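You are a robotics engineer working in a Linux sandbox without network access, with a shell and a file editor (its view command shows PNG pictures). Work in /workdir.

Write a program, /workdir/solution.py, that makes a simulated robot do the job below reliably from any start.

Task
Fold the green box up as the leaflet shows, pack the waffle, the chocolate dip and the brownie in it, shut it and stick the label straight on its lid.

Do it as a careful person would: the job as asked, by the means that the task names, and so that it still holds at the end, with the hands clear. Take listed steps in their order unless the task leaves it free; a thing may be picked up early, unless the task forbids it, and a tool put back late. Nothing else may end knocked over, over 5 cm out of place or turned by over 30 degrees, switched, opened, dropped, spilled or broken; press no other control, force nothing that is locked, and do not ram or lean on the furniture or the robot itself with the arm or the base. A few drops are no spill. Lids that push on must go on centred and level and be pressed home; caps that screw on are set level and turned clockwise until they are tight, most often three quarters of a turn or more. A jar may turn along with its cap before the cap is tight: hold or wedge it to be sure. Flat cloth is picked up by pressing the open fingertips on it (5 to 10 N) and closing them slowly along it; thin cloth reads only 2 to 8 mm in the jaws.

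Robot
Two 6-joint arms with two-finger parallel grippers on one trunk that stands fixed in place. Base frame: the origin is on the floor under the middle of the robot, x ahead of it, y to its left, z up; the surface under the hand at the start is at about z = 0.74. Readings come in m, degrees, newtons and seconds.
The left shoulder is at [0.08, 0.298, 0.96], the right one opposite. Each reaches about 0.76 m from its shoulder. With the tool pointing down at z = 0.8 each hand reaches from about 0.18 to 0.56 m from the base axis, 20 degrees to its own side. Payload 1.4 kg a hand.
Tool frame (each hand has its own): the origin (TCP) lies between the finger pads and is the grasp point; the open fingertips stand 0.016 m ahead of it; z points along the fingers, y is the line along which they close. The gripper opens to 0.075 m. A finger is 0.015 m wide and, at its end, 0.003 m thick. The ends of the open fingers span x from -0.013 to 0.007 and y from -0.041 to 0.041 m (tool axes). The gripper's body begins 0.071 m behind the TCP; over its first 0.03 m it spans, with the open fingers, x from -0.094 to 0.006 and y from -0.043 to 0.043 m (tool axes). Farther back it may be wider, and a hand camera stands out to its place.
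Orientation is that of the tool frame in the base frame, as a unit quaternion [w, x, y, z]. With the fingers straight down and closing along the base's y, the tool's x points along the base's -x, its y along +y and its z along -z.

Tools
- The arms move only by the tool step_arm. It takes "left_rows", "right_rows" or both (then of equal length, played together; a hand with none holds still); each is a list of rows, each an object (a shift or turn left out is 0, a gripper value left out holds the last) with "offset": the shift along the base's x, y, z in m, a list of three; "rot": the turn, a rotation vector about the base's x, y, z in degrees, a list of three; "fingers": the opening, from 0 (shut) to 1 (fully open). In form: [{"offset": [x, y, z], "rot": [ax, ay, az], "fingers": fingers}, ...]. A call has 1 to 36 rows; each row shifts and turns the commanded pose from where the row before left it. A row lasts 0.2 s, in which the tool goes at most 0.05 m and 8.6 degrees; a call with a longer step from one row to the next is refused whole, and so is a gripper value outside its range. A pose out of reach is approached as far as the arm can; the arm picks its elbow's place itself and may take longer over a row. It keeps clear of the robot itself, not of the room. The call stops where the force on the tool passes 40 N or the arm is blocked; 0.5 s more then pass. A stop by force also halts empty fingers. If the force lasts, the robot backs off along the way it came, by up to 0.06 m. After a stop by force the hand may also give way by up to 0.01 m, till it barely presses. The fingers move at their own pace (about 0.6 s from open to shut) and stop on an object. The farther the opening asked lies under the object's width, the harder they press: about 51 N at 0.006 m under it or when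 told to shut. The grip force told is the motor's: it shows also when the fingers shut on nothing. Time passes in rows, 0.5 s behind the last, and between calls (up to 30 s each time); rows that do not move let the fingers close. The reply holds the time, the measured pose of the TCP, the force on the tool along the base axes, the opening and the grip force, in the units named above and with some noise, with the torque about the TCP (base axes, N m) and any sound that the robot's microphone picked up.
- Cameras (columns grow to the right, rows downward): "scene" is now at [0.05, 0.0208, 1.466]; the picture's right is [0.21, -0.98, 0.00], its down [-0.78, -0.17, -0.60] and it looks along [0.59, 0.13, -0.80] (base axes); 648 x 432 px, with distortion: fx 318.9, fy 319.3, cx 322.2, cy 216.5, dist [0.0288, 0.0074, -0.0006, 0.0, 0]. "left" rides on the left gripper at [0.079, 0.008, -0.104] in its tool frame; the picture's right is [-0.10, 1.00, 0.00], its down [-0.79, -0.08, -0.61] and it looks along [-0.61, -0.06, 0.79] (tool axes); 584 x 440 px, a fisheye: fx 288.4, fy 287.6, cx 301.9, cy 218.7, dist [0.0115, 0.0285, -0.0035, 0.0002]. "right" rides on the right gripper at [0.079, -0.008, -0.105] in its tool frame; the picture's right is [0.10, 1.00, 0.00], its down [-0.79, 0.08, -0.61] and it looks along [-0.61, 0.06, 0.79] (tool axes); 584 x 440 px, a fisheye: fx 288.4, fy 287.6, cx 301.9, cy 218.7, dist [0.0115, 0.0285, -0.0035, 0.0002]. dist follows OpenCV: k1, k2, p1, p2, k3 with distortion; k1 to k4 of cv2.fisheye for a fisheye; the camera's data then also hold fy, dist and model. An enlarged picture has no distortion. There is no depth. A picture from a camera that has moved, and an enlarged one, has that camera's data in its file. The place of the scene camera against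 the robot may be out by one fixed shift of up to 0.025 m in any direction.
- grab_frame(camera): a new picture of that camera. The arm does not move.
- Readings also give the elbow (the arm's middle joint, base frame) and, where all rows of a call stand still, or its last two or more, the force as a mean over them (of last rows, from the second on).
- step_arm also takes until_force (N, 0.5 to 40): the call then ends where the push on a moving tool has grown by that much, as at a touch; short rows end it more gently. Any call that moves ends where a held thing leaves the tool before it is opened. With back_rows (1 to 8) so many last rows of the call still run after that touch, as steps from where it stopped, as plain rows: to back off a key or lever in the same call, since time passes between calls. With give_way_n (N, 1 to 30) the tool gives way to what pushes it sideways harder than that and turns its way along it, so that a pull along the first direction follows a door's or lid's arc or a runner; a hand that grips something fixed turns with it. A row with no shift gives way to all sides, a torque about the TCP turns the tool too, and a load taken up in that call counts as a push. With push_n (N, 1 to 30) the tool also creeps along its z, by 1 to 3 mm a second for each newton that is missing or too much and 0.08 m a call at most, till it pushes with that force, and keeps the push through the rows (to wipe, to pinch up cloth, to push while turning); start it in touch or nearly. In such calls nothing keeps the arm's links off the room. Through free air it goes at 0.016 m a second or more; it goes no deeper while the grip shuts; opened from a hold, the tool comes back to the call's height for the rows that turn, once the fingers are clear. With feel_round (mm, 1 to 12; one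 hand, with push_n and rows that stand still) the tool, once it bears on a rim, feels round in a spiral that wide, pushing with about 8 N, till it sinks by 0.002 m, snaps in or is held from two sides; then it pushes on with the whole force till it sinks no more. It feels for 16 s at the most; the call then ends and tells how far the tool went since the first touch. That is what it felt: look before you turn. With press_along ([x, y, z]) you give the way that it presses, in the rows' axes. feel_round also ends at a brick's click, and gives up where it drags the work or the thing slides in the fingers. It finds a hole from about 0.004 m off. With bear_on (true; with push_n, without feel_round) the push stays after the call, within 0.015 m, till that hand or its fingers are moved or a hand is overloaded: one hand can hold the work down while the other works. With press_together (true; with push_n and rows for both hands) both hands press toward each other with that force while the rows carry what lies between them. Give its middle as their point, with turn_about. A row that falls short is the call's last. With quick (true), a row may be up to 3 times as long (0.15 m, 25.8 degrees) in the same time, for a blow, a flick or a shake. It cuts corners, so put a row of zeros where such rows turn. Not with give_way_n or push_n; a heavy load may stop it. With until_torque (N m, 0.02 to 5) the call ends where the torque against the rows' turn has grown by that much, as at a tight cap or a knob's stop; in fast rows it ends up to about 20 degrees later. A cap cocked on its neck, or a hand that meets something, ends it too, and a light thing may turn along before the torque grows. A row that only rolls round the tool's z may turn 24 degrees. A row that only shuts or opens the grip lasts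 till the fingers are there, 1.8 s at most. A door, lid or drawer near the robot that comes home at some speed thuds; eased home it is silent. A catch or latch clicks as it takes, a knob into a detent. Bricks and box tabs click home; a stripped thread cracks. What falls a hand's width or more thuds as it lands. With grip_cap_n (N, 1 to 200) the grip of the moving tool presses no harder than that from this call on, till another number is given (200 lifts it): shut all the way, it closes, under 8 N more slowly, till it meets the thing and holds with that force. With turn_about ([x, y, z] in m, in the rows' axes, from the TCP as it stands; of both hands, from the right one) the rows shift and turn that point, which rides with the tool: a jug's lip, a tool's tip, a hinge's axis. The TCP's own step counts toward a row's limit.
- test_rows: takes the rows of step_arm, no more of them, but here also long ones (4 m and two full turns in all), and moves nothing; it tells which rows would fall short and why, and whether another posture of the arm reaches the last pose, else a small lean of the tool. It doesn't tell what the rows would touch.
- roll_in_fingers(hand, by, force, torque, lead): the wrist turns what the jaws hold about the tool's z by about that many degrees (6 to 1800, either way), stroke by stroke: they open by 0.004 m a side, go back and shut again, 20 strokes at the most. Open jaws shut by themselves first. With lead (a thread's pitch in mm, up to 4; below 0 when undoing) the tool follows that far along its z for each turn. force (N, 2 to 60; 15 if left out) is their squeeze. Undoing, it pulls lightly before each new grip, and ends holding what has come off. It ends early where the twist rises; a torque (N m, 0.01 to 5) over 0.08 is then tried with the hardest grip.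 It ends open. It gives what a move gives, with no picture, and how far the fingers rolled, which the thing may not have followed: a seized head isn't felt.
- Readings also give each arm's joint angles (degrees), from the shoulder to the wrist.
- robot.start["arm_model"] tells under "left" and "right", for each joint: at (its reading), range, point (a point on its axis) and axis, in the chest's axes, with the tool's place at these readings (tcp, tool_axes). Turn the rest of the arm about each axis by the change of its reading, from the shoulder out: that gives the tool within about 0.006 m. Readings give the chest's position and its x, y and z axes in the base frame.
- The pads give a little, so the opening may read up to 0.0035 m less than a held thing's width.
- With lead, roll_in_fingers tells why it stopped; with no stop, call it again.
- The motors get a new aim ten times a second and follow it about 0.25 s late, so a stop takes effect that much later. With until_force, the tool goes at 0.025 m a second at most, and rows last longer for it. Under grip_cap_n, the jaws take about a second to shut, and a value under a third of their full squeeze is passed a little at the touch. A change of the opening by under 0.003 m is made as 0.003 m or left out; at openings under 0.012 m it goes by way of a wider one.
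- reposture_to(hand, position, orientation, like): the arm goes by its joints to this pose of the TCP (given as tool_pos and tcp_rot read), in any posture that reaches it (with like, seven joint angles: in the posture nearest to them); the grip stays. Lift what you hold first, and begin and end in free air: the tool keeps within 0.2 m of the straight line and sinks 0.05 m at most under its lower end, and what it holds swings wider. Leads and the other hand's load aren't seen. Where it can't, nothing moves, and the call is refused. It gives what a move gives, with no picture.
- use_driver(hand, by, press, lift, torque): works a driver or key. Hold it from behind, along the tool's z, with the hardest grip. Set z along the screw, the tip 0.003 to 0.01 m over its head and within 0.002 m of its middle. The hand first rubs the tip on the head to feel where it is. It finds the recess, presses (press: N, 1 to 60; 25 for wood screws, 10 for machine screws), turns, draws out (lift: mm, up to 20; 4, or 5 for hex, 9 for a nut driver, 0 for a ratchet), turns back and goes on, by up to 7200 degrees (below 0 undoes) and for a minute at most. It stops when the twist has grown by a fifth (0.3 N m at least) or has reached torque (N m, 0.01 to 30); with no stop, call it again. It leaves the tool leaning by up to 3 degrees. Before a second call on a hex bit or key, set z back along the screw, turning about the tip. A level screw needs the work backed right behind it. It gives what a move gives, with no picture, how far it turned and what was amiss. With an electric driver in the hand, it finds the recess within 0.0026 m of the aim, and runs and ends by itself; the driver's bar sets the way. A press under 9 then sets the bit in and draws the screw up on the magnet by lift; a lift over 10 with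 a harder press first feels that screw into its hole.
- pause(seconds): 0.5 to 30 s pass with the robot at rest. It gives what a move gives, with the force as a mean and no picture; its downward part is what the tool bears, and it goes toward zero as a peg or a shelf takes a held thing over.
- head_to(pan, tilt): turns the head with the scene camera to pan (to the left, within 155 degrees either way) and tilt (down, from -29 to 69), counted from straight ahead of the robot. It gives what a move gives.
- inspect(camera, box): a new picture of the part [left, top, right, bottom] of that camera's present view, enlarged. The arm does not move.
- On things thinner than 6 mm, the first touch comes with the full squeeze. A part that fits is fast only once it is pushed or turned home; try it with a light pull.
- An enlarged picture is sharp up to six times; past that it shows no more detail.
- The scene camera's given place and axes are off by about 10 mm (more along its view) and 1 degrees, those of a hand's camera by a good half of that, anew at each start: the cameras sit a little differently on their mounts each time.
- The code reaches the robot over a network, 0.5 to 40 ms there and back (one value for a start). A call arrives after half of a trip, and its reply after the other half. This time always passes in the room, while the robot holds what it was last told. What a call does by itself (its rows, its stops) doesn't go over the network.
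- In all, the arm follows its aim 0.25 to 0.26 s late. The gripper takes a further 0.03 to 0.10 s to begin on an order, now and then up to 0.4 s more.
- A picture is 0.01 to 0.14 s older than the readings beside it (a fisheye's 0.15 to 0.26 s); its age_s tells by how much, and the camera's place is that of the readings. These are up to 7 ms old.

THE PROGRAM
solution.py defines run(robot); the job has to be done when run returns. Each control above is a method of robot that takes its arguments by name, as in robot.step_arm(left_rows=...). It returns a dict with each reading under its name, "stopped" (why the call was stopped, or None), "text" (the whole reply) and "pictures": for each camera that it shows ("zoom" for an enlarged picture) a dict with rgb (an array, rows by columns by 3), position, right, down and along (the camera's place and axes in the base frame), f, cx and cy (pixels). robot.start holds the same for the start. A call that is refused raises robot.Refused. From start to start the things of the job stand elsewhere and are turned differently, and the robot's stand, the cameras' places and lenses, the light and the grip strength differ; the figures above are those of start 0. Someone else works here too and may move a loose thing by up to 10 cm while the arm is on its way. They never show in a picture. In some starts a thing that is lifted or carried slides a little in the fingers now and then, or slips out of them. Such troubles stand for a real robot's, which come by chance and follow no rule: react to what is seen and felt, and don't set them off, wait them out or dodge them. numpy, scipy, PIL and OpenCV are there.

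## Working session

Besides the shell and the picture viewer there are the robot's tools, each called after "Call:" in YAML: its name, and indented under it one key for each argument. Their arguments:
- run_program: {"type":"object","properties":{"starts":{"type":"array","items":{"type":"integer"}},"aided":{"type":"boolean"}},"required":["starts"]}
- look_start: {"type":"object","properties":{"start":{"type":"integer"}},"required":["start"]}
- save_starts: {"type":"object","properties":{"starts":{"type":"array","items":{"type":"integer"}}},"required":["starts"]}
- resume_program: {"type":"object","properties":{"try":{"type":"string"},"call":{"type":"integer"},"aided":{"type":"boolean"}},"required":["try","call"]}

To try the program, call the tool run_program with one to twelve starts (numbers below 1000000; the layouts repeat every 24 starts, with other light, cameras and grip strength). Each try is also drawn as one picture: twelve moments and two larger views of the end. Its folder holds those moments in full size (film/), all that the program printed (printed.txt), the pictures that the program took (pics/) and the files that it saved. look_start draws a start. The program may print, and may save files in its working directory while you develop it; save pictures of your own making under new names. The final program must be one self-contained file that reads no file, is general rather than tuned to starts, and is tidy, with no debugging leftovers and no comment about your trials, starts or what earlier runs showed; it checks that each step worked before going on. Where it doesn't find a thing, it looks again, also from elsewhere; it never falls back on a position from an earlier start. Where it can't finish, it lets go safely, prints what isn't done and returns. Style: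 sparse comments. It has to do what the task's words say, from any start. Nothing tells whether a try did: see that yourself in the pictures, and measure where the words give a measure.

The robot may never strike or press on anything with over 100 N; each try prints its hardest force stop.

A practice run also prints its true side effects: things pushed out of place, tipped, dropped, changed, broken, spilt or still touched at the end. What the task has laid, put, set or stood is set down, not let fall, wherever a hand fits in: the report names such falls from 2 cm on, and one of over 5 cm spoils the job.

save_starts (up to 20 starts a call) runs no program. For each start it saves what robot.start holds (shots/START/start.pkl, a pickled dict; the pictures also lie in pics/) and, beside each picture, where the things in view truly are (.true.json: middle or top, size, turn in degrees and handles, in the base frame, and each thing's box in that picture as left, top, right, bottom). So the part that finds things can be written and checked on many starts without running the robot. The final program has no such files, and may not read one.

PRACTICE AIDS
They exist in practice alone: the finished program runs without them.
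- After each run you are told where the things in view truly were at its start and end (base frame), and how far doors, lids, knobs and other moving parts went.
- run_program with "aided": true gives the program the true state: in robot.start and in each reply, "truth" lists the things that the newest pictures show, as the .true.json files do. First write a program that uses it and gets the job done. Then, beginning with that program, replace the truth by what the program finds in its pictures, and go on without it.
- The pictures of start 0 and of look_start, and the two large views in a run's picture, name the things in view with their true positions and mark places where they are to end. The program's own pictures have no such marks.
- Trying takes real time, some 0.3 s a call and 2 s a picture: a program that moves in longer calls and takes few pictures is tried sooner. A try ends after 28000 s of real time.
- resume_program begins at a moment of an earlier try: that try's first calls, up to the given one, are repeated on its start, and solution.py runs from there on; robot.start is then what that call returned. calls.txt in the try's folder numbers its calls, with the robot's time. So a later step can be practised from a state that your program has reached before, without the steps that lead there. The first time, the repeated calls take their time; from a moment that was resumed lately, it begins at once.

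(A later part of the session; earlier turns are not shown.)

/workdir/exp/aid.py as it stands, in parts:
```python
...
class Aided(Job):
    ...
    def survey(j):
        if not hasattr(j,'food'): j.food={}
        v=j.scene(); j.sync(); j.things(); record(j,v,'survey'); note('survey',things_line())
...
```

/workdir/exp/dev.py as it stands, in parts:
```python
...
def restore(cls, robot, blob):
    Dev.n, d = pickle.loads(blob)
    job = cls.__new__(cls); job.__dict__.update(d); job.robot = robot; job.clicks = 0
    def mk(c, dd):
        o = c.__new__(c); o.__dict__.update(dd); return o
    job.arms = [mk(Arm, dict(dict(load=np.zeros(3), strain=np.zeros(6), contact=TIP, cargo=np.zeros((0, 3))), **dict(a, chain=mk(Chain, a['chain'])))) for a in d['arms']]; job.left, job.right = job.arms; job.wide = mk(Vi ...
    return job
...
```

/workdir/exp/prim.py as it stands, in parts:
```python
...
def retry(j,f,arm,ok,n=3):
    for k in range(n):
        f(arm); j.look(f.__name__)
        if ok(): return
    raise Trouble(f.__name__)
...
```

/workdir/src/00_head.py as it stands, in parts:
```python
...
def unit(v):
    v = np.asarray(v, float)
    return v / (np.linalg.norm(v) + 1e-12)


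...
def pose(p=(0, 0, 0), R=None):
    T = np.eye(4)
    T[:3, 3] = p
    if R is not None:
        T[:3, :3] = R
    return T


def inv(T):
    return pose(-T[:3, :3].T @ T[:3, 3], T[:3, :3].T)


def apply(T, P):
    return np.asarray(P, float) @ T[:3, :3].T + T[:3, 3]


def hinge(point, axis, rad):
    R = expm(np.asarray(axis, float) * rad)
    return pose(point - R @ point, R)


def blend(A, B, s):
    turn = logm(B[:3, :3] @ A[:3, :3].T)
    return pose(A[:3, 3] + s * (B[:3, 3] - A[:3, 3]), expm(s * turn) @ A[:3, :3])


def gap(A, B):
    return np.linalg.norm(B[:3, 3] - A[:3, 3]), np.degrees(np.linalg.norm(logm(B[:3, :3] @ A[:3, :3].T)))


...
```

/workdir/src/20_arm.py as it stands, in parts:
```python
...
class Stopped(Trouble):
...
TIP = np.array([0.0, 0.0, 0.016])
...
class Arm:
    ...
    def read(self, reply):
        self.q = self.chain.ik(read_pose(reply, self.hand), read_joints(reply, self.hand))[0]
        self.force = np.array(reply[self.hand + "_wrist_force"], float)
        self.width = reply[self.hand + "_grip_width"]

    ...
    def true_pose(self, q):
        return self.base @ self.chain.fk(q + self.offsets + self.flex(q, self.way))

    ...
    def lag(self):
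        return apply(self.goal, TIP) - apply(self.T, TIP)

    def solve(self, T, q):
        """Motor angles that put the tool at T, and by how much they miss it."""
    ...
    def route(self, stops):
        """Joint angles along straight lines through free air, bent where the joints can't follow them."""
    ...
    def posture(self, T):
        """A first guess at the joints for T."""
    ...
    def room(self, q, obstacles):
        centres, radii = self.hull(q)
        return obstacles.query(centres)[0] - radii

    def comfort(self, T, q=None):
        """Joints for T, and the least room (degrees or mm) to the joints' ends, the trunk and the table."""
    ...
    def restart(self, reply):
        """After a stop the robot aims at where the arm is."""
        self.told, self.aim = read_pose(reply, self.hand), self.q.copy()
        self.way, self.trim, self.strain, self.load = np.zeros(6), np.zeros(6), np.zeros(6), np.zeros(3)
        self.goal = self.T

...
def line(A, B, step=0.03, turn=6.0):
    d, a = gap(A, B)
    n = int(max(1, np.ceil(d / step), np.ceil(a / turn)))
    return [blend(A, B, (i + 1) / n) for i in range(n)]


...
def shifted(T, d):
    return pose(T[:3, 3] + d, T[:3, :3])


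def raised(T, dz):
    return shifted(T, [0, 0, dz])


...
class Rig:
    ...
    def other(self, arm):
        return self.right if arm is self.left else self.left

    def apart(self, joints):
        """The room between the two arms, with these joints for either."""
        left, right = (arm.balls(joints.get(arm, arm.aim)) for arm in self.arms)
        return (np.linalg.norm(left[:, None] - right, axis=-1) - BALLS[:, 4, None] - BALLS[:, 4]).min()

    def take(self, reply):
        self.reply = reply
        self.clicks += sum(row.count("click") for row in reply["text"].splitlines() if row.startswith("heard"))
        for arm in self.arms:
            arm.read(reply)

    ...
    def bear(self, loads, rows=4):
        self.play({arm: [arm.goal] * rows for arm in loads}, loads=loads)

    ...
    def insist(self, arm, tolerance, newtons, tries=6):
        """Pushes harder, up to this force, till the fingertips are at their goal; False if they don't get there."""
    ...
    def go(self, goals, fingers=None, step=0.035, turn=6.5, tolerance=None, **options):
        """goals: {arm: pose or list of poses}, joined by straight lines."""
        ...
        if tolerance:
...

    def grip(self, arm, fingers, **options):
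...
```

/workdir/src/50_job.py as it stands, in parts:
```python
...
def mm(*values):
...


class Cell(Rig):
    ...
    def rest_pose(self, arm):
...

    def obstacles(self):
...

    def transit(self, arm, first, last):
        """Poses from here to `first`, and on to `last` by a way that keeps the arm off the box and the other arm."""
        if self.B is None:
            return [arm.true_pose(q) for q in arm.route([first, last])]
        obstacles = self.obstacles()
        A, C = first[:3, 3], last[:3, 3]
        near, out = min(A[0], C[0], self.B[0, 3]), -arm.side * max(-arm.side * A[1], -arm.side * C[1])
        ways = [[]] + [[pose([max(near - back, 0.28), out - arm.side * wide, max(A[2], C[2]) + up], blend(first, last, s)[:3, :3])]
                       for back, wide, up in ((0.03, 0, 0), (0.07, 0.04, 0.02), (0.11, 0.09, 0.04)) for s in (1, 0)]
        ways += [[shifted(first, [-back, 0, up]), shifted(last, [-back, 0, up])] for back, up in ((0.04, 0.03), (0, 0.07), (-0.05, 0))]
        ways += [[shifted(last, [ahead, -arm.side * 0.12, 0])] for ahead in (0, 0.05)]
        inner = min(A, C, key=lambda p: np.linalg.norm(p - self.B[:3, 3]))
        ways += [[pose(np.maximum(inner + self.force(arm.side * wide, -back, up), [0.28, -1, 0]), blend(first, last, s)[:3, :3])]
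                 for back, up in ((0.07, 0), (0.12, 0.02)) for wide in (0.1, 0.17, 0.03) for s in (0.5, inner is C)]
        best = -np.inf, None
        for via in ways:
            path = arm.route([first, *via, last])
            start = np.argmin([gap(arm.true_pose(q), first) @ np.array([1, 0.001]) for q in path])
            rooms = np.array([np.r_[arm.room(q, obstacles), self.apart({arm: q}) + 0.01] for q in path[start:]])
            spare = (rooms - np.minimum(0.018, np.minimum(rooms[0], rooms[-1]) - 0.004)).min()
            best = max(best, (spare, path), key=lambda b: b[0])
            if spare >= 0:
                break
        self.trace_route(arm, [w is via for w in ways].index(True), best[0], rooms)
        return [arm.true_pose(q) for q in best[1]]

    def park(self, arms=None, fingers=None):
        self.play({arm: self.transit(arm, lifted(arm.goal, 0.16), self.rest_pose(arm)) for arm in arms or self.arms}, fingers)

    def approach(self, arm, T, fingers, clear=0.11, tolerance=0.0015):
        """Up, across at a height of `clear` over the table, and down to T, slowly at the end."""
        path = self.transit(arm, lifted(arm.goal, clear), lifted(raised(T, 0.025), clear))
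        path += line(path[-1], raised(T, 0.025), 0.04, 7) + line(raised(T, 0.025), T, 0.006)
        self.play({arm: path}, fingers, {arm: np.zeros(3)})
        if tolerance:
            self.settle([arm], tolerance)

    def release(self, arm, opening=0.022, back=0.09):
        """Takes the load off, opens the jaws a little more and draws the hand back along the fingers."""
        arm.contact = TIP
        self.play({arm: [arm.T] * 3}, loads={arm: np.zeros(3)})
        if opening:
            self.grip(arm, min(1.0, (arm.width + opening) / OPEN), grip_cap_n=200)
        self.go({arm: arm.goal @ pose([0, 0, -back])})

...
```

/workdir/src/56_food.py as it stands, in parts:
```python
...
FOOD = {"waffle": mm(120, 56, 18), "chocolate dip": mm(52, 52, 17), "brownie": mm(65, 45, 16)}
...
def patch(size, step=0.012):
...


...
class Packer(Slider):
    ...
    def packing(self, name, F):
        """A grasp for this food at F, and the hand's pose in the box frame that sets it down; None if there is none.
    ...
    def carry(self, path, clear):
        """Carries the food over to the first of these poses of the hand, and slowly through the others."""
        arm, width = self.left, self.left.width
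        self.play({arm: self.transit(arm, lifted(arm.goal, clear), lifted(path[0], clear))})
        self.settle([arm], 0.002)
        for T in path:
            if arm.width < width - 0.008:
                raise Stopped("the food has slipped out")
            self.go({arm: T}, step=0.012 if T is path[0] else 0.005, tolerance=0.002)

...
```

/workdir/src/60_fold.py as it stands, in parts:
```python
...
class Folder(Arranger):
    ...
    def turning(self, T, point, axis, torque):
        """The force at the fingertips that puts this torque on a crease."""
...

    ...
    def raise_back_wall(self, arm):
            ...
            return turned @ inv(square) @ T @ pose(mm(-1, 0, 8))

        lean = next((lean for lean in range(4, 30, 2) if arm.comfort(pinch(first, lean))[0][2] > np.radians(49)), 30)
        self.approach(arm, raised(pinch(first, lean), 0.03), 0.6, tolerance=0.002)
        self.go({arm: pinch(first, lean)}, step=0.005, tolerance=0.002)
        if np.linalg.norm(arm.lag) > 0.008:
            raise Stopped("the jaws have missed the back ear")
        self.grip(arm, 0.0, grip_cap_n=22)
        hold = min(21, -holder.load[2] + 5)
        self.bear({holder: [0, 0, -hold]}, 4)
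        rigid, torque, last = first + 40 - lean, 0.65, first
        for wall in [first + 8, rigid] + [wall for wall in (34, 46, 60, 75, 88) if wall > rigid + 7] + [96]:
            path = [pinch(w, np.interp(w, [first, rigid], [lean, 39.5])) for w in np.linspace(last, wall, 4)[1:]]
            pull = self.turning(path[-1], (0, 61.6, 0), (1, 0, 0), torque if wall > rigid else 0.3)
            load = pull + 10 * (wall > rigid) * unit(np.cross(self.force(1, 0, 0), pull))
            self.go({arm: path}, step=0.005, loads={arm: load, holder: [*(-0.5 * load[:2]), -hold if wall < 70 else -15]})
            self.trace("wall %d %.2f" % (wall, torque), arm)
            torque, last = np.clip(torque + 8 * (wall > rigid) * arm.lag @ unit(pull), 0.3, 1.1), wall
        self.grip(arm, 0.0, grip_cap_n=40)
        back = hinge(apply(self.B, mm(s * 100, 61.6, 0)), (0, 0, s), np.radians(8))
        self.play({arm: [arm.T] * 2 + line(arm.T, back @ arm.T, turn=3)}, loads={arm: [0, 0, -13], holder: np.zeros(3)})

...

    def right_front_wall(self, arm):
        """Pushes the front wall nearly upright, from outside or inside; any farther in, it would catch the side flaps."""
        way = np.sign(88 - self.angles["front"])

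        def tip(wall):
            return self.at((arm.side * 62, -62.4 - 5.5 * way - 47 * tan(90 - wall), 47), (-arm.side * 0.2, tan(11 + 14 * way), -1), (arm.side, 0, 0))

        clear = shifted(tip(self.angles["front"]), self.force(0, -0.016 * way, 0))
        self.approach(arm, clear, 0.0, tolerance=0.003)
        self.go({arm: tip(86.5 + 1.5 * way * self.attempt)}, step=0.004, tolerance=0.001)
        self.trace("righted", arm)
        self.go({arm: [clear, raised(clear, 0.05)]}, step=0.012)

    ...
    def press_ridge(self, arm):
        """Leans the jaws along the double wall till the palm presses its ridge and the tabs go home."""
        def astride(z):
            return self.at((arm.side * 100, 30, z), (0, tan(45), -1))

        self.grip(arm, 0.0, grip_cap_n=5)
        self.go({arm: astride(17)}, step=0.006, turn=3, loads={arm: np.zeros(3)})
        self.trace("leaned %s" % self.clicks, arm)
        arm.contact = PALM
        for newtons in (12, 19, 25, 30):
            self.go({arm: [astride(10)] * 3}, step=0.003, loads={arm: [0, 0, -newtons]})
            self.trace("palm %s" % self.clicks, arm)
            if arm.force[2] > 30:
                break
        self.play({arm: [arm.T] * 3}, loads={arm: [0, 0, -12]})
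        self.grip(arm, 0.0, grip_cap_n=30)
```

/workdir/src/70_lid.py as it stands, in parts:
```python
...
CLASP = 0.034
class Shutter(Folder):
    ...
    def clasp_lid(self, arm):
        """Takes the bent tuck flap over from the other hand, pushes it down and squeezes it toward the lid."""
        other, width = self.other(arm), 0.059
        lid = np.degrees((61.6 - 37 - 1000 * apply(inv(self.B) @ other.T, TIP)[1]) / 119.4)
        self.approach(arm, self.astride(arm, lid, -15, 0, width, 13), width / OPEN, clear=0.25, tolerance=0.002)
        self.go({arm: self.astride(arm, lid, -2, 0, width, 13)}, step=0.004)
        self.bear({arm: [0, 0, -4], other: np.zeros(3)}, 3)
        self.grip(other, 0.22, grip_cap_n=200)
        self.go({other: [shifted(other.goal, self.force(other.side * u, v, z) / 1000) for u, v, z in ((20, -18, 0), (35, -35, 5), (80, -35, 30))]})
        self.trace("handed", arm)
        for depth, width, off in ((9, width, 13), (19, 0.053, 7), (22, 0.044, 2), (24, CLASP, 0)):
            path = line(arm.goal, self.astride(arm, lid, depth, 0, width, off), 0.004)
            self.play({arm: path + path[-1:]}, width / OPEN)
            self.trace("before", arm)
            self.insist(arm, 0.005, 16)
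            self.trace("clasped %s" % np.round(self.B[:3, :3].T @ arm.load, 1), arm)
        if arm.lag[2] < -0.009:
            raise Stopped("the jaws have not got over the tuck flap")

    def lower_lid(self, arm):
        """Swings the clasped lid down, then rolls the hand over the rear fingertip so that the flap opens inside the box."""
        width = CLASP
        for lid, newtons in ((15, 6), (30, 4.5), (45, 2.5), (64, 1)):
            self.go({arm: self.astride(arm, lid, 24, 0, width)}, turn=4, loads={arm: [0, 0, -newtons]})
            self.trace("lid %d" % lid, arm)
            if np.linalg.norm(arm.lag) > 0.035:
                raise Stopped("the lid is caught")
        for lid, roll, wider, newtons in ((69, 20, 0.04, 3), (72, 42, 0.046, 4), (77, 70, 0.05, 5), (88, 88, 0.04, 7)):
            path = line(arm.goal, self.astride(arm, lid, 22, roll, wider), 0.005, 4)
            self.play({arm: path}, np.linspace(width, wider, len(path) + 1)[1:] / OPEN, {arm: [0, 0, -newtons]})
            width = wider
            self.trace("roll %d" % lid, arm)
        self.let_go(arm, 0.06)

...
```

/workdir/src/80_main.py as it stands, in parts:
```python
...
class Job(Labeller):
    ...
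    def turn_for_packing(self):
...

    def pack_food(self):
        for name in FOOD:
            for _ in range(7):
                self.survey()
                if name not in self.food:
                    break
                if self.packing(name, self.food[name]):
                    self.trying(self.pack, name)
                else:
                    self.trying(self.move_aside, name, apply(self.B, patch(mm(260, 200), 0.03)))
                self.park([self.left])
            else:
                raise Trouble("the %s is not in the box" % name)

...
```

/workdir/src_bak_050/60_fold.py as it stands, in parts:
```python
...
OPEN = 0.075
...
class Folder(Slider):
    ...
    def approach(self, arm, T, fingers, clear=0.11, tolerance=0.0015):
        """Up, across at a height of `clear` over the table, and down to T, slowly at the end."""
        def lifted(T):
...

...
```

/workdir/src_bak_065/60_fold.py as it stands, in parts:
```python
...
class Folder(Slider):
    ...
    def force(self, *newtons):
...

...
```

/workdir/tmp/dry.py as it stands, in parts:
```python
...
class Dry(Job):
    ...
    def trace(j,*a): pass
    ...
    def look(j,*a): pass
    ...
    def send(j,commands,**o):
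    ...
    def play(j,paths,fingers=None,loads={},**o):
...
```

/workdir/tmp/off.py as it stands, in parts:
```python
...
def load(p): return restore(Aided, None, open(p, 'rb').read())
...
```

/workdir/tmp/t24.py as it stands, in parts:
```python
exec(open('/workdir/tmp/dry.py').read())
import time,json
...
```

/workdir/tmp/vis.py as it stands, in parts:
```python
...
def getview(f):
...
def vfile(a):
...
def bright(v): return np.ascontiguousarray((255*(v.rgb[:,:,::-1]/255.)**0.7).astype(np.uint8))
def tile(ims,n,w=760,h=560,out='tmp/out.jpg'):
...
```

```bash
cd /workdir && cat tmp/mv.py | head -20; python3 tmp/mv.py 081_start27 298 311 | cut -c1-200
```

```text
exec(open('/workdir/tmp/off.py').read())
run,a,b=sys.argv[1],int(sys.argv[2]),int(sys.argv[3]); d=glob.glob('runs/%s*'%run)[0]
j=load(d+'/ck_end.pkl'); M=pickle.load(open(d+'/moves.pkl','rb'))
vs=sorted(glob.glob(d+'/v*.pkl')); v=[f for f in vs if int(os.path.basename(f)[1:4])<=a]; B=pickle.load(open(v[-1],'rb'))['B'] if v else j.B
for m in M:
    if len(m)>8 and a<=m[8]<=b:
        arm=j.left if m[0]=='left' else j.right; arm.way=m[7]; arm.strain=m[10]
        q=arm.chain.ik(m[2],m[3])[0]; T=inv(B)@arm.true_pose(q); G=inv(B)@m[9]
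        tips=[apply(T,TIP+[0,s*m[11]/2,0])*1000 for s in (-1,1)]
        print(m[8],m[0][0],'tips',*np.round(tips,1)[:1+(m[11]>0.01)],'lag',np.round((apply(G,TIP)-apply(T,TIP))*1000,1),'F',np.round(B[:3,:3].T@m[4]),'q',np.round(np.degrees(q)).astype(int),m[12])
298 l tips [-86.7  38.4  46.4] lag [-1.5 -0.6 -0.1] F [-1.  2. 15.] q [ 34  31 114   9 122  36] beL=106 B=66
298 r tips [-8.9  3.   2.1] lag [ 1.3 -0.2 -2.1] F [ 2. -2. 14.] q [ 38  44 113 -18  83  52] beL=106 B=66
299 l tips [-88.9  32.6  43.2] lag [ 2.5 -5.2 -5. ] F [ 3.  5. 11.] q [ 34  29 119   4 122  39] B=71
299 r tips [-9.   0.3  0.7] lag [ 1.4  2.5 -0.7] F [ 0.  2. 16.] q [ 39  44 114 -19  83  52] B=71
300 l tips [-89.  31.  42.] lag [ 3.2 -9.1 -9.8] F [ 3.  2. 13.] q [ 33  28 122  -1 122  39] beL=105 B=73
300 r tips [-9.5  0.8  1.1] lag [ 1.9  2.  -1.1] F [ 0.  1. 16.] q [ 39  44 114 -19  83  52] beL=105 B=73
301 l tips [-89.  31.  42.] lag [ 3.2 -9.1 -9.8] F [ 3.  3. 13.] q [ 33  28 122  -1 122  39] 
302 l tips [-94.6  28.   42.1] lag [ 0.6  1.7 -0.1] F [ 2.  3. 10.] q [ 32  26 128 -10 117  29] beL=98 B=74
302 r tips [-10.8  -0.5   1.5] lag [ 3.2  3.3 -1.5] F [ 1. -1. -2.] q [ 39  44 113 -19  83  53] beL=98 B=74
303 r tips [-10.7  -1.    1.4] lag [-0.1  0.5  0.1] F [-0.  2. -2.] q [ 39  44 114 -20  82  53] 
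304 r tips [ 47.4 -51.   93.6] lag [ 4.8 -1.5 -4.2] F [-2.  1.  0.] q [ 36  16 132 -11  81  51] 
305 r tips [ 517.8 -167.   229.2] lag [ 0.8 -1.1  2.8] F [-2. -1. -1.] q [-41   6  98  79  91 -14] 
307 l tips [-93.4  20.8  37.7] lag [-1.1 -1.9 -3.3] F [ 0.  5. 20.] q [ 36  29 142 -39 125  26] B=83 F=86
309 l tips [-92.8  21.7  36.7] lag [-0.5 -3.7 -1.8] F [ 1. 10. 22.] q [ 38  32 144 -50 128  23] B=81 F=88
311 l tips [-91.7  27.1  56.3] lag [ -1.1  -9.2 -23.4] F [-2. -3.  5.] q [ 39  35 148 -66 132  18] B=76 F=91
```

```bash
cd /workdir && awk '/== turn_for_packing/{f=1} f' runs/081_start55/log.txt | grep -vE "CKPT|survey" | sed -E 's/(F|B|feL|beL|oL|tL|iL|oR|tR|iR|feR|beR)=[-0-9?]* ?//g' | cut -c1-230 | tail -22; echo; awk '/== shut_lid/{f=1} f' runs/081_start53/log.txt | grep -vE "CKPT|survey" | sed -E 's/(feL|beL|oL|tL|iL|oR|tR|iR|feR|beR)=[-0-9?]* ?//g' | cut -c1-190 | tail -14; grep -E "TEXT" runs/081_start27/log.txt | tail -3 | cut -c1-260
```

```text
[398] == turn_for_packing
[404] TEXT ["left hand out of reach, approached as far as the arm can: row 4 (row 4: the arm would meet the robot's body; short by 0.015 m and 3.0 degrees)"]
[405] look [422. 142.] -88 lid=-1 wL=-2 wR=-2?
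[413] look [472.  33.] -65 lid=-1? wL=-1 wR=-2?
[413] == pack_food
[430] gripped waffle w[559, 466, 749],44,t0 c[414, 509, 748],-163,t0 b[355, 407, 748],15,t0 l[537, -223, 815],-90,t0 l tip [-360.4  260.6    2.1] err [ 0.1  0.7 -1.4] F [0. 4. 0.] w48
[431] route left via 23 spare -26 least -19
[447] set down w[525, 50, 828],-67,t25 c[414, 509, 748],-163,t0 b[355, 407, 748],15,t0 l[537, -223, 815],-90,t0 l tip [ 4.3 50.3 72.5] err [13.3 26.1 59.6] F [-9. -4. 26.] w43
[450] pushed w[538, 70, 800],-101,t56 c[414, 509, 748],-163,t0 b[355, 407, 748],15,t0 l[537, -223, 815],-90,t0 l tip [ 6.6 57.2 75.4] err [15.6 34.9 58.5] F [-3.  1. 19.] w50
[462] touch w[498, 116, 747],-80,t0 c[414, 509, 748],-163,t0 b[355, 407, 748],15,t0 l[537, -223, 815],-90,t0 l tip [-196.6   46.5   12.5] err [ 5.5 -1.  -6. ] F [-0.  2.  6.] w0
[464] pulled w[515, 374, 747],-77,t0 c[414, 509, 748],-163,t0 b[355, 407, 748],15,t0 l[537, -223, 815],-90,t0 l tip [-441.9  134.8   16.7] err [-3.4 -1.  -1.7] F [ 0. -2.  6.] w0
[479] gripped waffle w[522, 376, 749],-76,t1 c[414, 509, 748],-163,t0 b[355, 407, 748],15,t0 l[537, -223, 815],-90,t0 l tip [-425.   101.2    6.5] err [-0.3  6.7  4.3] F [-0.  1. -0.] w48
[480] route left via 12 spare 4 least 18
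[497] set down w[526, -50, 756],100,t10 c[414, 509, 748],-163,t0 b[355, 407, 748],15,t0 l[537, -223, 815],-90,t0 l tip [-10.4  23.6  11.9] err [-1.4 -0.6 -1. ] F [6. 3. 0.] w48
[500] pushed w[526, -49, 752],100,t0 c[414, 509, 748],-163,t0 b[355, 407, 748],15,t0 l[537, -223, 815],-90,t0 l tip [-17.5  18.5  11. ] err [-8.5 -3.7 -5.9] F [ 6.  5. -1.] w49
[502] route left via 7 spare 4 least 13
[523] gripped chocolate dip w[526, -49, 752],100,t0 c[416, 506, 749],-162,t0 b[355, 407, 748],15,t0 l[537, -223, 815],-90,t0 l tip [-576.2   20.8    5.5] err [-0.2 -1.6 -0.5] F [-1.  3.  0.] w52
[524] route left via 12 spare 7 least 25
[549] set down w[529, -49, 752],103,t0 c[489, -99, 754],178,t6 b[355, 407, 748],15,t0 l[537, -223, 815],-90,t0 l tip [ 37.7 -19.6   4.9] err [-5.5 -1.8 -3.8] F [ 3. -0.  5.] w51
[551] route left via 7 spare 16 least 34
[551] TROUBLE a place is out of the left arm's reach ['    ~~~~~~~~~^^^^^^^^^^^^^^^^^^^^^^^^^^^^^^^^^^^^^^^^^^^^^^^^^^^^^^^^^^^^^^^^^^^^^^^^^^^^^^^^^^^^^^^^^^^^^^^^^^^^^^^^^^^^^', '    steps = [arm.step_to(T, load, ease) for T, lo
[553] end box [0.503, -0.059, 0.741] -79 tilt 0 | wR=-1 

[547] handed box [0.448, 0.02, 0.742] -91 tilt 0 | B=88 lid=-1 tuck=93 wL=86 wR=85 r tip [ 22.7  41.1 189. ] err [ 2.7 -6.1 -0.5] F [ 1. -2.  9.] w59
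[548] before box [0.448, 0.02, 0.744] -91 tilt 3 | B=88 lid=-1 tuck=98 wL=86 wR=85 r tip [ 22.4  49.1 186.6] err [2.4 1.9 8.1] F [-0.  4.  9.] w59
[554] clasped [-3.3 -2.1 -9.5] box [0.448, 0.021, 0.746] -91 tilt 4 | B=88 lid=-1 tuck=102 wL=86 wR=85 r tip [ 22.1  54.  185.3] err [2.1 6.8 6.8] F [ 4.  0. 16.] w59
[555] before box [0.448, 0.021, 0.743] -91 tilt 1 | B=88 lid=-1 tuck=98 wL=86 wR=85 r tip [ 21.8  46.5 185.7] err [ 1.8  2.4 17.2] F [ 4.  2. 15.] w53
[561] clasped [ -5.2  -4.  -14.6] box [0.448, 0.021, 0.743] -91 tilt 2 | B=89 lid=-2 tuck=99 wL=86 wR=85 r tip [ 19.4  44.1 184.7] err [-0.6 -0.1 16.2] F [ 8. -2. 21.] w53
[562] before box [0.448, 0.021, 0.742] -91 tilt 0 | B=89 lid=-2 tuck=99 wL=86 wR=85 r tip [ 19.7  43.5 184. ] err [-0.3 -0.2 18.4] F [ 5.  2. 21.] w44
[568] clasped [ -4.6  -4.4 -14.7] box [0.448, 0.022, 0.742] -91 tilt 0 | B=89 lid=-3 tuck=100 wL=86 wR=85 r tip [ 20.6  47.8 183.4] err [ 0.6  4.1 17.9] F [ 5.  1. 21.] w44
[569] before box [0.448, 0.022, 0.742] -91 tilt 0 | B=89 lid=4 tuck=90 wL=86 wR=85 r tip [ 18.6  37.2 186.2] err [-1.4 -9.4 22.6] F [ 7. -1. 24.] w34
[575] clasped [-2.1  3.8 -4.8] box [0.46, 0.017, 0.741] -88 tilt 0 | B=91 lid=37 tuck=65 wL=88 wR=88 r tip [ 20.9  61.4 139.7] err [  0.9  14.7 -23.8] F [-1.  2. -1.] w34
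[577] lid 15 box [0.436, 0.011, 0.741] -97 tilt 0 | F=90 B=91 lid=51 tuck=65 wR=88 r tip [ 39.1   1.6 122.9] err [ 19.1 -21.  -33.5] F [-2.  4.  1.] w34
[577] trying the lid is caught
[582] look lid tuck [426.   9.] -99 F=90? B=91? lid=37? tuck=65? wL=88 wR=88?
[582] TROUBLE the lid is not shut ['Traceback (most recent call last):', "    note('==',name); getattr(j,name)(); ckpt(j,name)", '  File "solution.py", line 2015, in shut_lid']
[584] end box [0.433, 0.01, 0.741] -99 tilt 0 | wL=88 
[324] TEXT ["left hand out of reach, approached as far as the arm can: row 1 (row 1: the arm would meet the robot's body; short by 0.039 m and 1.0 degrees)"]
[325] TEXT ["left hand out of reach, approached as far as the arm can: row 1 (row 1: the arm would meet the robot's body; short by 0.039 m and 1.0 degrees)"]
[326] TEXT ["left hand out of reach, approached as far as the arm can: row 1 (row 1: the arm would meet the robot's body; short by 0.039 m and 1.0 degrees)"]
```

```bash
cd /workdir && python3 - <<'E'
def sub(f,a,b,n=1):
    s=open(f).read(); assert s.count(a)>=1,(f,a); open(f,'w').write(s.replace(a,b,n))
s=open('src/60_fold.py').read()
a=s.index('        self.grip(arm, 0.0, grip_cap_n=40)\n        back = hinge'); b=s.index('    def right_front_wall')
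s=s[:a]+'''        self.grip(arm, 0.0, grip_cap_n=30)
        self.play({arm: [arm.T] * 3}, loads={arm: [0, 0, -13], holder: np.zeros(3)})

    def trim_back_wall(self, arm):
        """Leaves the held back wall just short of upright: any farther in, the lid's wing would catch the side flap."""
        for _ in range(6):
            by = 88 - self.angles["back"] - max(0, self.angles["lid"] + 1)
            if -2 < by < 2.5 or by > 35:
                break
            T = hinge(apply(self.B, mm(0, 61.6, 0)), self.B[:3, 0], np.radians(by + (by > 0))) @ arm.T
            if by > 0:
                T = hinge(T[:3, 3], self.B[:3, 0], min(0, np.radians(45) - np.arccos(-T[2, 2]))) @ T
                self.go({arm: [T] * 3}, step=0.003, loads={arm: self.force(0, -min(4.5, 0.5 + 0.35 * by), -14 - min(4, 0.5 * by))})
                self.play({arm: [arm.T] * 3}, loads={arm: [0, 0, -14]})
            else:
                self.go({arm: [T] * 3}, step=0.003, loads={arm: arm.load + self.turning(T, (0, 61.6, 0), (1, 0, 0), max(0.03 * by, -0.12))})
            self.look("back")
        self.grip(arm, 0.0, grip_cap_n=40)
        square = hinge(apply(self.B, mm(arm.side * 100, 61.6, 0)), (0, 0, arm.side), np.radians(8))
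        self.go({arm: square @ arm.goal}, turn=3)

'''+s[b:]
s=s.replace('hold = min(21, -holder.load[2] + 5)','hold = min(22.5, -holder.load[2] + 6)').replace('arm.lag @ unit(pull), 0.3, 1.1)','arm.lag @ unit(pull), 0.45, 1.1)')
open('src/60_fold.py','w').write(s)
s=open('src/70_lid.py').read()
a=s.index('        other, width = self.other(arm), 0.059'); b=s.index('    def lower_lid')
s=s[:a]+'''        other, width = self.other(arm), 0.062
        lid = np.degrees((61.6 - 37 - 1000 * apply(inv(self.B) @ other.T, TIP)[1]) / 119.4) + 1.57 * (90 - self.angles["back"])
        lid = min(lid, self.angles["lid"] + 2)

        def clasp(depth, width, off):
            path = line(arm.goal, self.astride(arm, lid, depth, 0, width, off), 0.004)
            self.play({arm: path + path[-1:]}, width / OPEN)
            self.insist(arm, 0.005, 16)
            self.trace("clasped %s" % np.round(self.B[:3, :3].T @ arm.load, 1), arm)
            return arm.lag[2] > -0.01

        self.approach(arm, self.astride(arm, lid, -15, 0, width, 16), width / OPEN, clear=0.25, tolerance=0.002)
        self.go({arm: self.astride(arm, lid, -2, 0, width, 16)}, step=0.004)
        self.bear({arm: [0, 0, -4], other: np.zeros(3)}, 3)
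        self.grip(other, 0.22, grip_cap_n=200)
        self.go({other: [shifted(other.goal, self.force(other.side * u, v, z) / 1000) for u, v, z in ((20, -18, 0), (35, -35, 5), (80, -35, 30))]})
        self.trace("handed", arm)
        for _ in range(3):
            if clasp(9, width, 16) and clasp(19, 0.055, 9):
                break
            # The rear finger stands on the lid's edge.
            lid -= 4
            self.go({arm: [self.astride(arm, lid + k, -6, 0, width, 16) for k in (4, 0, 0)]}, step=0.005, loads={arm: [0, 0, -3]})
        if not (arm.lag[2] > -0.01 and clasp(22, 0.044, 2) and clasp(24, CLASP, 0)):
            raise Stopped("the jaws have not got over the tuck flap")

'''+s[b:]
open('src/70_lid.py','w').write(s)
E
cat > tmp/t26.py <<'E'
exec(open('/workdir/tmp/dry.py').read())
j=restore(Dry,None,open('runs/081_start55/ck_turn_for_packing.pkl','rb').read())
j.rows,j.lim,j.body,j.between,j.check,j.hits=0,(99,),99,99,None,set(); j.look_closely=lambda n:True
L=j.left; G,T=j.packing('waffle',j.food['waffle']); T=j.B@T
j.approach(L,raised(j.food['waffle']@G,0.03),1.0); L.cargo=apply(inv(G), patch(FOOD['waffle'] - 0.016, 0.02) + mm(0, 0, 9))
last=lifted(shifted(T,j.force(0,-20,80)/1000),0.095)
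print(np.round(np.degrees(L.aim)),np.round(np.degrees(L.comfort(last)[0])),np.round(np.degrees(L.chain.low)),np.round(np.degrees(L.chain.high)))
P=j.transit(L,lifted(L.goal,.095),last); q=L.aim; ob=j.obstacles()
for T in P[::2]:
    q=L.solve(T,q)[0]; r=L.room(q,ob); print(np.round(apply(inv(j.B)@T,TIP)*1000),np.round(np.degrees(q)),round(r.min()*1000),r.argmin())
E
python3 tmp/t26.py
```

```text
[-19.  69.  39.  60.  94.  26.] [ 38.  41.  76.  43. 100. -29.] [-148.  -88.    2.  -88.    2. -118.] [173. 118. 175.  88. 178. 118.]
     route left via 23 spare -26 least -19
[-361.  260.   64.] [-19.  68.  34.  67.  94.  26.] 178 8
[-372.  251.   98.] [-20.  61.  40.  67.  94.  19.] 194 8
[-392.  234.  104.] [-21.  51.  57.  57.  92.   4.] 224 8
[-412.  217.  111.] [-23.  43.  70.  50.  90. -11.] 251 4
[-432.  200.  117.] [-25.  36.  81.  44.  88. -27.] 257 12
[-452.  183.  124.] [-27.  30.  90.  41.  85. -43.] 260 0
[-471.  165.  130.] [-31.  25.  97.  40.  81. -59.] 264 0
[-491.  148.  136.] [-35.  20. 102.  40.  78. -77.] 276 0
[-511.  130.  143.] [-39.  16. 106.  42.  74. -95.] 297 0
[-485.  112.  144.] [-36.  11. 113.  41.  74. -99.] 271 48
[-412.   96.  138.] [-23.   6. 120.  36.  78. -86.] 196 48
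[-338.   79.  132.] [ -9.   5. 123.  32.  83. -72.] 121 48
[-265.   62.  126.] [  5.   8. 120.  30.  88. -59.] 48 49
[-192.   46.  120.] [ 17.  15. 114.  30.  92. -48.] -7 51
[-119.   29.  114.] [ 27.  24. 102.  33.  96. -39.] -6 14
[-46.  13. 109.] [ 35.  35.  86.  39.  99. -32.] 10 14
```

```bash
cd /workdir && cat >> tmp/t26.py <<'E'
print('last',np.round(apply(inv(j.B)@last,TIP)*1000), np.round(j.B[:3,:3].T@last[:3,:3],2).tolist())
first=lifted(L.goal,.095)
for via in ([pose(last[:3,3]+j.force(-.17,-.07,0),last[:3,:3])],[pose(last[:3,3]+j.force(-.1,-.07,0),last[:3,:3])]):
    path=L.route([first,*via,last])
    print([(*np.round(apply(inv(j.B)@L.true_pose(q),TIP)*1000).astype(int).tolist(),round(r.min()*1000),int(r.argmin()),round(j.apart({L:q})*1000)) for q in path[-9:] for r in [L.room(q,ob)]])
E
python3 tmp/t26.py | tail -3
```

```text
last [ -9.   4. 106.] [[-0.98, 0.0, 0.21], [0.06, 0.95, 0.3], [-0.2, 0.31, -0.93]]
[(-166, -7, 119, 22, 51, 529), (-169, -27, 116, 39, 48, 517), (-173, -47, 111, 34, 48, 508), (-179, -66, 106, 35, 48, 503), (-146, -52, 106, 27, 44, 485), (-112, -38, 106, 26, 36, 465), (-78, -24, 106, 26, 32, 448), (-44, -10, 106, 25, 24, 433), (-10, 4, 106, 19, 14, 421)]
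[(-115, 35, 114, -16, 1, 521), (-110, 9, 113, 3, 51, 501), (-107, -16, 111, 31, 36, 479), (-107, -41, 109, 29, 36, 460), (-109, -66, 106, 32, 37, 447), (-85, -48, 106, 26, 32, 438), (-60, -31, 106, 25, 24, 430), (-35, -13, 106, 28, 24, 424), (-10, 4, 106, 19, 14, 421)]
```

```bash
cd /workdir && python3 - <<'E'
def sub(f,a,b,n=1):
    s=open(f).read(); assert s.count(a)>=1,(f,a); open(f,'w').write(s.replace(a,b,n))
sub('src/50_job.py','''        ways += [[pose(np.maximum(inner + self.force(arm.side * wide, -back, up), [0.28, -1, 0]), blend(first, last, s)[:3, :3])]
                 for back, up in ((0.07, 0), (0.12, 0.02)) for wide in (0.1, 0.17, 0.03) for s in (0.5, inner is C)]
''','''
        def beside(wide, back, up, s):
            return pose(np.maximum(inner + self.force(arm.side * wide, -back, up), [0.28, -1, 0]), blend(first, last, s)[:3, :3])

        ways += [[beside(wide, back, up, s)] for back, up in ((0.07, 0), (0.12, 0.02)) for wide in (0.1, 0.17, 0.03) for s in (0.5, inner is C)]
        for x in np.random.default_rng(0).uniform((0.2, 0, 0, 0, 0.04, 0.02, 0), (0.36, 0.12, 0.06, 1, 0.18, 0.12, 0.04), (30, 7)):
            ways.append([beside(*x[:4]), beside(*x[4:], inner is C)][::1 if inner is C else -1])
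''')
sub('src/50_job.py','''        self.play({arm: self.transit(arm, lifted(arm.goal, 0.16), self.rest_pose(arm)) for arm in arms or self.arms}, fingers)
''','''        try:
            self.play({arm: self.transit(arm, lifted(arm.goal, 0.16), self.rest_pose(arm)) for arm in arms or self.arms}, fingers)
        except Trouble:
            for arm in arms or self.arms:
                self.unwind(arm)

    def unwind(self, arm):
        """Lifts a hand that can't follow its path, and has the robot take it to rest by its joints."""
        T = self.rest_pose(arm)
        with suppress(Trouble):
            self.send({arm: [(shifted(arm.told, [0.02, 0, 0.1]), None)]})
        with suppress(self.robot.Refused):
            x, y, z, w = Rotation.from_matrix(T[:3, :3]).as_quat()
            self.take(self.robot.reposture_to(hand=arm.hand, position=T[:3, 3].tolist(), orientation=[w, x, y, z],
                                              like=np.insert(np.degrees(arm.posture(T)), 2, 0).tolist()))
        arm.restart(self.reply)
''')
sub('src/56_food.py','''            if arm.width < width - 0.008:
                raise Stopped("the food has slipped out")
''','''            if arm.width < width - 0.008 or np.linalg.norm(arm.lag) > 0.015:
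                raise Stopped("the food has slipped out or met something")
''')
sub('src/80_main.py','''                self.survey()
                if name not in self.food:
                    break
''','''                self.survey()
                if name not in self.food:
                    break
                if gap(self.B, self.packing_place) @ np.array([1, 0.002]) > 0.04:
                    self.turn_for_packing()
''')
E
python3 tmp/t26.py | head -3 | cut -c1-200; ./build.sh exp/aid.py; cat src/30_calib.py; cat tmp/vis.py; ls runs/08*/v*.pkl | wc -l;  ls runs/07*/v*.pkl | wc -l
```

```text
[-19.  69.  39.  60.  94.  26.] [ 38.  41.  76.  43. 100. -29.] [-148.  -88.    2.  -88.    2. -118.] [173. 118. 175.  88. 178. 118.]
     route left via 24 spare 4 least 19
[-361.  260.   64.] [-19.  68.  34.  67.  94.  26.] 178 8
built
# ---------------------------------------------------------------- finding the blank, calibrating

def find_blank(view):
    """Rough pose of the flat blank, and how well its outline matches."""
    cell = 0.005
    xs, ys = np.arange(-0.2, 1.15, cell), np.arange(-0.85, 0.85, cell)
    grid = np.stack([*np.meshgrid(xs, ys), np.full((len(ys), len(xs)), TABLE)], -1)
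    pixels = view.project(grid)
    green = ((view.sample(view.greenness, pixels) > 0.17) & view.within(pixels)).astype(np.float32)
    half, best = 66, (-1, None)
    for yaw in range(0, 360, 4):
        shape = np.zeros((2 * half + 1,) * 2, np.uint8)
        for _, _, _, outline in PANELS.values():
            cv2.fillPoly(shape, [np.round((outline @ rz(yaw).T)[:, :2] / cell + half).astype(np.int32)], 1)
        rim = cv2.dilate(shape, np.ones((9, 9), np.uint8)) - shape
        score = cv2.matchTemplate(green, shape.astype(np.float32) - rim, cv2.TM_CCORR) / shape.sum()
        row, col = np.unravel_index(score.argmax(), score.shape)
        if score[row, col] > best[0]:
            best = score[row, col], pose([xs[col + half], ys[row + half], TABLE + CARD], rz(yaw))
    return best[1], best[0]


def outline_points(view, T, B, reach):
    """Where the blank's outline shows in the picture, near where it is expected."""
    P = apply(B, EDGE_POINT[EDGE_OPEN])
    p = view.project(P, T)
    along = view.project(P + 1e-3 * EDGE_ALONG[EDGE_OPEN] @ B[:3, :3].T, T) - p
    outward = view.project(P + 1e-3 * EDGE_OUT[EDGE_OPEN] @ B[:3, :3].T, T) - p
    n = np.c_[-along[:, 1], along[:, 0]] / (np.linalg.norm(along, axis=1, keepdims=True) + 1e-9)
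    n *= np.sign(np.sum(n * outward, 1))[:, None]
    s = np.arange(-reach - 3, reach + 3.01, 0.5)
    scan = p[:, None] + n[:, None] * s[None, :, None]
    green, hue, light = (view.sample(layer, scan) for layer in (view.green, view.greenness, view.light))
    fall = green[:, 4:-8] - green[:, 8:-4]
    onto_table = (hue[:, :-12] > 0.15) & (hue[:, 12:] < 0.12) & (light[:, 12:] > 0.75 * light[:, :-12])
    i = np.argmax(fall * onto_table, 1)
    k = np.arange(len(P))
    good = (fall[k, i] > 5) & onto_table[k, i] & view.within(p, 6) & (i > 0) & (i < fall.shape[1] - 1)
    i = np.clip(i, 1, fall.shape[1] - 2)
    a, b, c = fall[k, i - 1], fall[k, i], fall[k, i + 1]
    offset = s[6:-6][i] + 0.5 * np.clip(0.5 * (a - c) / np.minimum(a - 2 * b + c, -1e-6), -1, 1)
    return EDGE_POINT[EDGE_OPEN][good], (p + n * offset[:, None])[good], n[good]


def camera_from_blank(view, B, reaches=(30, 20, 10, 5, 3, 2)):
    """The camera's pose in the blank's frame, or None."""
    T = view.T
    for reach in reaches:
        P, seen, n = outline_points(view, T, B, reach)
        if len(P) < 60:
            return None
        P = apply(B, P)
        fit = least_squares(lambda x: np.r_[np.sum((view.project(P, nudge(T, x)) - seen) * n, 1), x * reach * 4],
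                            np.zeros(6), loss="cauchy", f_scale=max(0.5, reach / 5), x_scale=[1, 1, 1, 4, 4, 4])
        T = nudge(T, fit.x)
    return inv(B) @ T if len(P) > 120 and np.median(np.abs(fit.fun)) < 0.35 else None


TIP_SEEN = np.array([[0.0042, -0.0393, 0.016], [0.0042, 0.0393, 0.016]])


def fingertips(views, mount):
    """The two open fingertips' pixels in a hand camera."""
    light = np.median([v.light for v in views], 0)
    tips = []
    for guess in views[0].project(TIP_SEEN, mount):
        x, y = np.round(guess).astype(int)
        patch = cv2.resize(light[y - 28:y + 29, x - 28:x + 29], None, fx=4, fy=4, interpolation=cv2.INTER_CUBIC)
        dark = (patch < (np.percentile(patch, 3) + np.percentile(patch, 60)) / 2).astype(np.uint8)
        count, labels, stats, _ = cv2.connectedComponentsWithStats(dark)
        if count < 2:
            return None
        rows, cols = np.nonzero(labels == 1 + stats[1:, cv2.CC_STAT_AREA].argmax())
        if rows.min() < 4:
            return None
        tips.append((np.array([cols[rows < rows.min() + 6].mean(), rows.min() - 0.5]) + 0.5) / 4 - 0.5 + [x - 28, y - 28])
    return np.array(tips)


def calibrate(arms, sights, tips, scene_in_blank, scene_given, B):
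    """Fit both arms' joint offsets, bases and camera mounts, and the blank's place, to the sights of the blank."""
    flex = {arm: [arm.flex(q, way) for q, way, _, _ in sights[arm]] for arm in arms}

    def unpack(x):
        blank = pose(B[:3, 3] + [x[0], x[1], 0], expm([0, 0, x[2]]) @ B[:3, :3])
        parts = []
        for arm, y in zip(arms, x[3:].reshape(2, 18)):
            shoulder = pose(arm.chain.points[1])
            parts.append((y[:6], nudge(shoulder, y[6:12]) @ inv(shoulder), nudge(arm.mount, y[12:]), y))
        return blank, parts

    def difference(A, C):
        return np.r_[(A[:3, 3] - C[:3, 3]) * 1000, logm(A[:3, :3] @ C[:3, :3].T) * 180]

    def residuals(x):
        blank, parts = unpack(x)
        r = [difference(blank @ scene_in_blank, scene_given) * [0.05, 0.05, 0.05, 0.2, 0.2, 0.2]]
        for arm, (offsets, base, mount, y) in zip(arms, parts):
            for (q, _, seen, _), bend in zip(sights[arm], flex[arm]):
                r.append(difference(base @ arm.chain.fk(q + offsets + bend) @ mount, blank @ seen))
            if tips[arm] is not None:
                r.append((sights[arm][0][3].project(TIP_SEEN, mount) - tips[arm]).ravel())
            r.append(y * np.repeat([30, 30, 120, 60, 70, 70], 3))
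        return np.concatenate(r)

    fit = least_squares(residuals, np.zeros(39), loss="soft_l1", x_scale=0.01)
    blank, parts = unpack(fit.x)
    for arm, (offsets, base, mount, _) in zip(arms, parts):
        arm.offsets, arm.base, arm.mount = offsets, base, mount
        arm.goal = arm.true_pose(arm.aim)
    return blank, fit


def slid(B, x):
    return pose(B[:3, 3] + [x[0], x[1], 0], expm([0, 0, x[2]]) @ B[:3, :3])


def fit_flat(view, B, reaches=(20, 10, 5, 3)):
    """The flat blank's place on the table, refined from its outline; None if it isn't there."""
    for reach in reaches:
        P, seen, n = outline_points(view, view.T, B, reach)
        if len(P) < 60:
            return None
        fit = least_squares(lambda x: np.sum((view.project(apply(slid(B, x), P)) - seen) * n, 1),
                            np.zeros(3), loss="cauchy", f_scale=max(0.5, reach / 5), x_scale=[1, 1, 5])
        B = slid(B, fit.x)
    return B if np.median(np.abs(fit.fun)) < 1.0 else None
exec(open('/workdir/tmp/off.py').read())
def getview(f):
    d=pickle.load(open(f,'rb')); rgb=cv2.imdecode(d['rgb'],1); w=d['view']; T=w['T']
    p=dict(rgb=rgb,right=T[:3,0],down=T[:3,1],along=T[:3,2],position=T[:3,3],f=w['f'][0],fy=w['f'][1],cx=w['c'][0],cy=w['c'][1],model=w['model'],dist=w['dist'])
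    return View(p),d
def vfile(a):
    r,c=a.split(':'); return sorted(glob.glob('/workdir/runs/%s*/v%03d_*.pkl'%(r,int(c))))[0]
def bright(v): return np.ascontiguousarray((255*(v.rgb[:,:,::-1]/255.)**0.7).astype(np.uint8))
def tile(ims,n,w=760,h=560,out='tmp/out.jpg'):
    o=[]
    for im in ims:
        s=min(w/im.shape[1],h/im.shape[0]); im=cv2.resize(im,None,fx=s,fy=s,interpolation=cv2.INTER_AREA); c=np.zeros((h,w,3),np.uint8); c[:im.shape[0],:im.shape[1]]=im[:h,:w]; o.append(c)
    o+=[o[0]*0]*(-len(o)%n); cv2.imwrite('/workdir/'+out,np.vstack([np.hstack(o[i:i+n]) for i in range(0,len(o),n)]))
733
1243
```

```bash
cd /workdir
cat > tmp/v1.py <<'E'
exec(open('/workdir/tmp/vis.py').read())
fs=sorted(glob.glob('runs/%s/v*.pkl'%sys.argv[1]))
print(' | '.join('%s %s'%(os.path.basename(f)[1:4],pickle.load(open(f,'rb'))['tag'].replace('look','l')) for f in fs))
if len(sys.argv)>2:
    ims=[]
    for c in sys.argv[2:]:
        v,d=getview(vfile(sys.argv[1]+':'+c)); im=bright(v); cv2.putText(im,c+' '+d['tag'],(5,25),0,0.8,(0,255,255),2); ims.append(im)
    print(im.shape); tile(ims,3,640,480)
E
python3 tmp/v1.py 081_start40
```

```text
042 survey | 044 close waffle | 069 survey | 092 l  | 111 l  | 122 l  | 131 l  | 138 l  | 151 l bearL | 162 l fearL | 172 l front | 176 l fearL | 193 l front | 202 l fearL | 215 l outerL | 224 l outerL | 235 l  | 248 l bearR | 256 l fearR | 269 l outerR | 278 l outerR | 288 l outerR | 294 l front | 302 l front | 312 l front | 320 l  | 341 l back | 343 l back | 368 l outerL | 394 l  | 403 l  | 412 l  | 413 survey | 415 close waffle | 455 survey | 456 survey | 458 close chocolate dip | 503 survey | 504 survey | 506 close brownie | 537 survey | 545 l  | 549 l  | 562 l wingR | 575 l wingR | 580 l  | 589 l  | 600 l wingL | 612 l wingL | 652 l lid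 tuck | 661 l lid | 663 survey | 666 close label | 673 held label | 722 survey
```

```bash
cd /workdir && python3 tmp/v1.py 081_start40 42 162 193 215 302 341 368 504 575 | tail -1
```

```text
(436, 648, 3)
```

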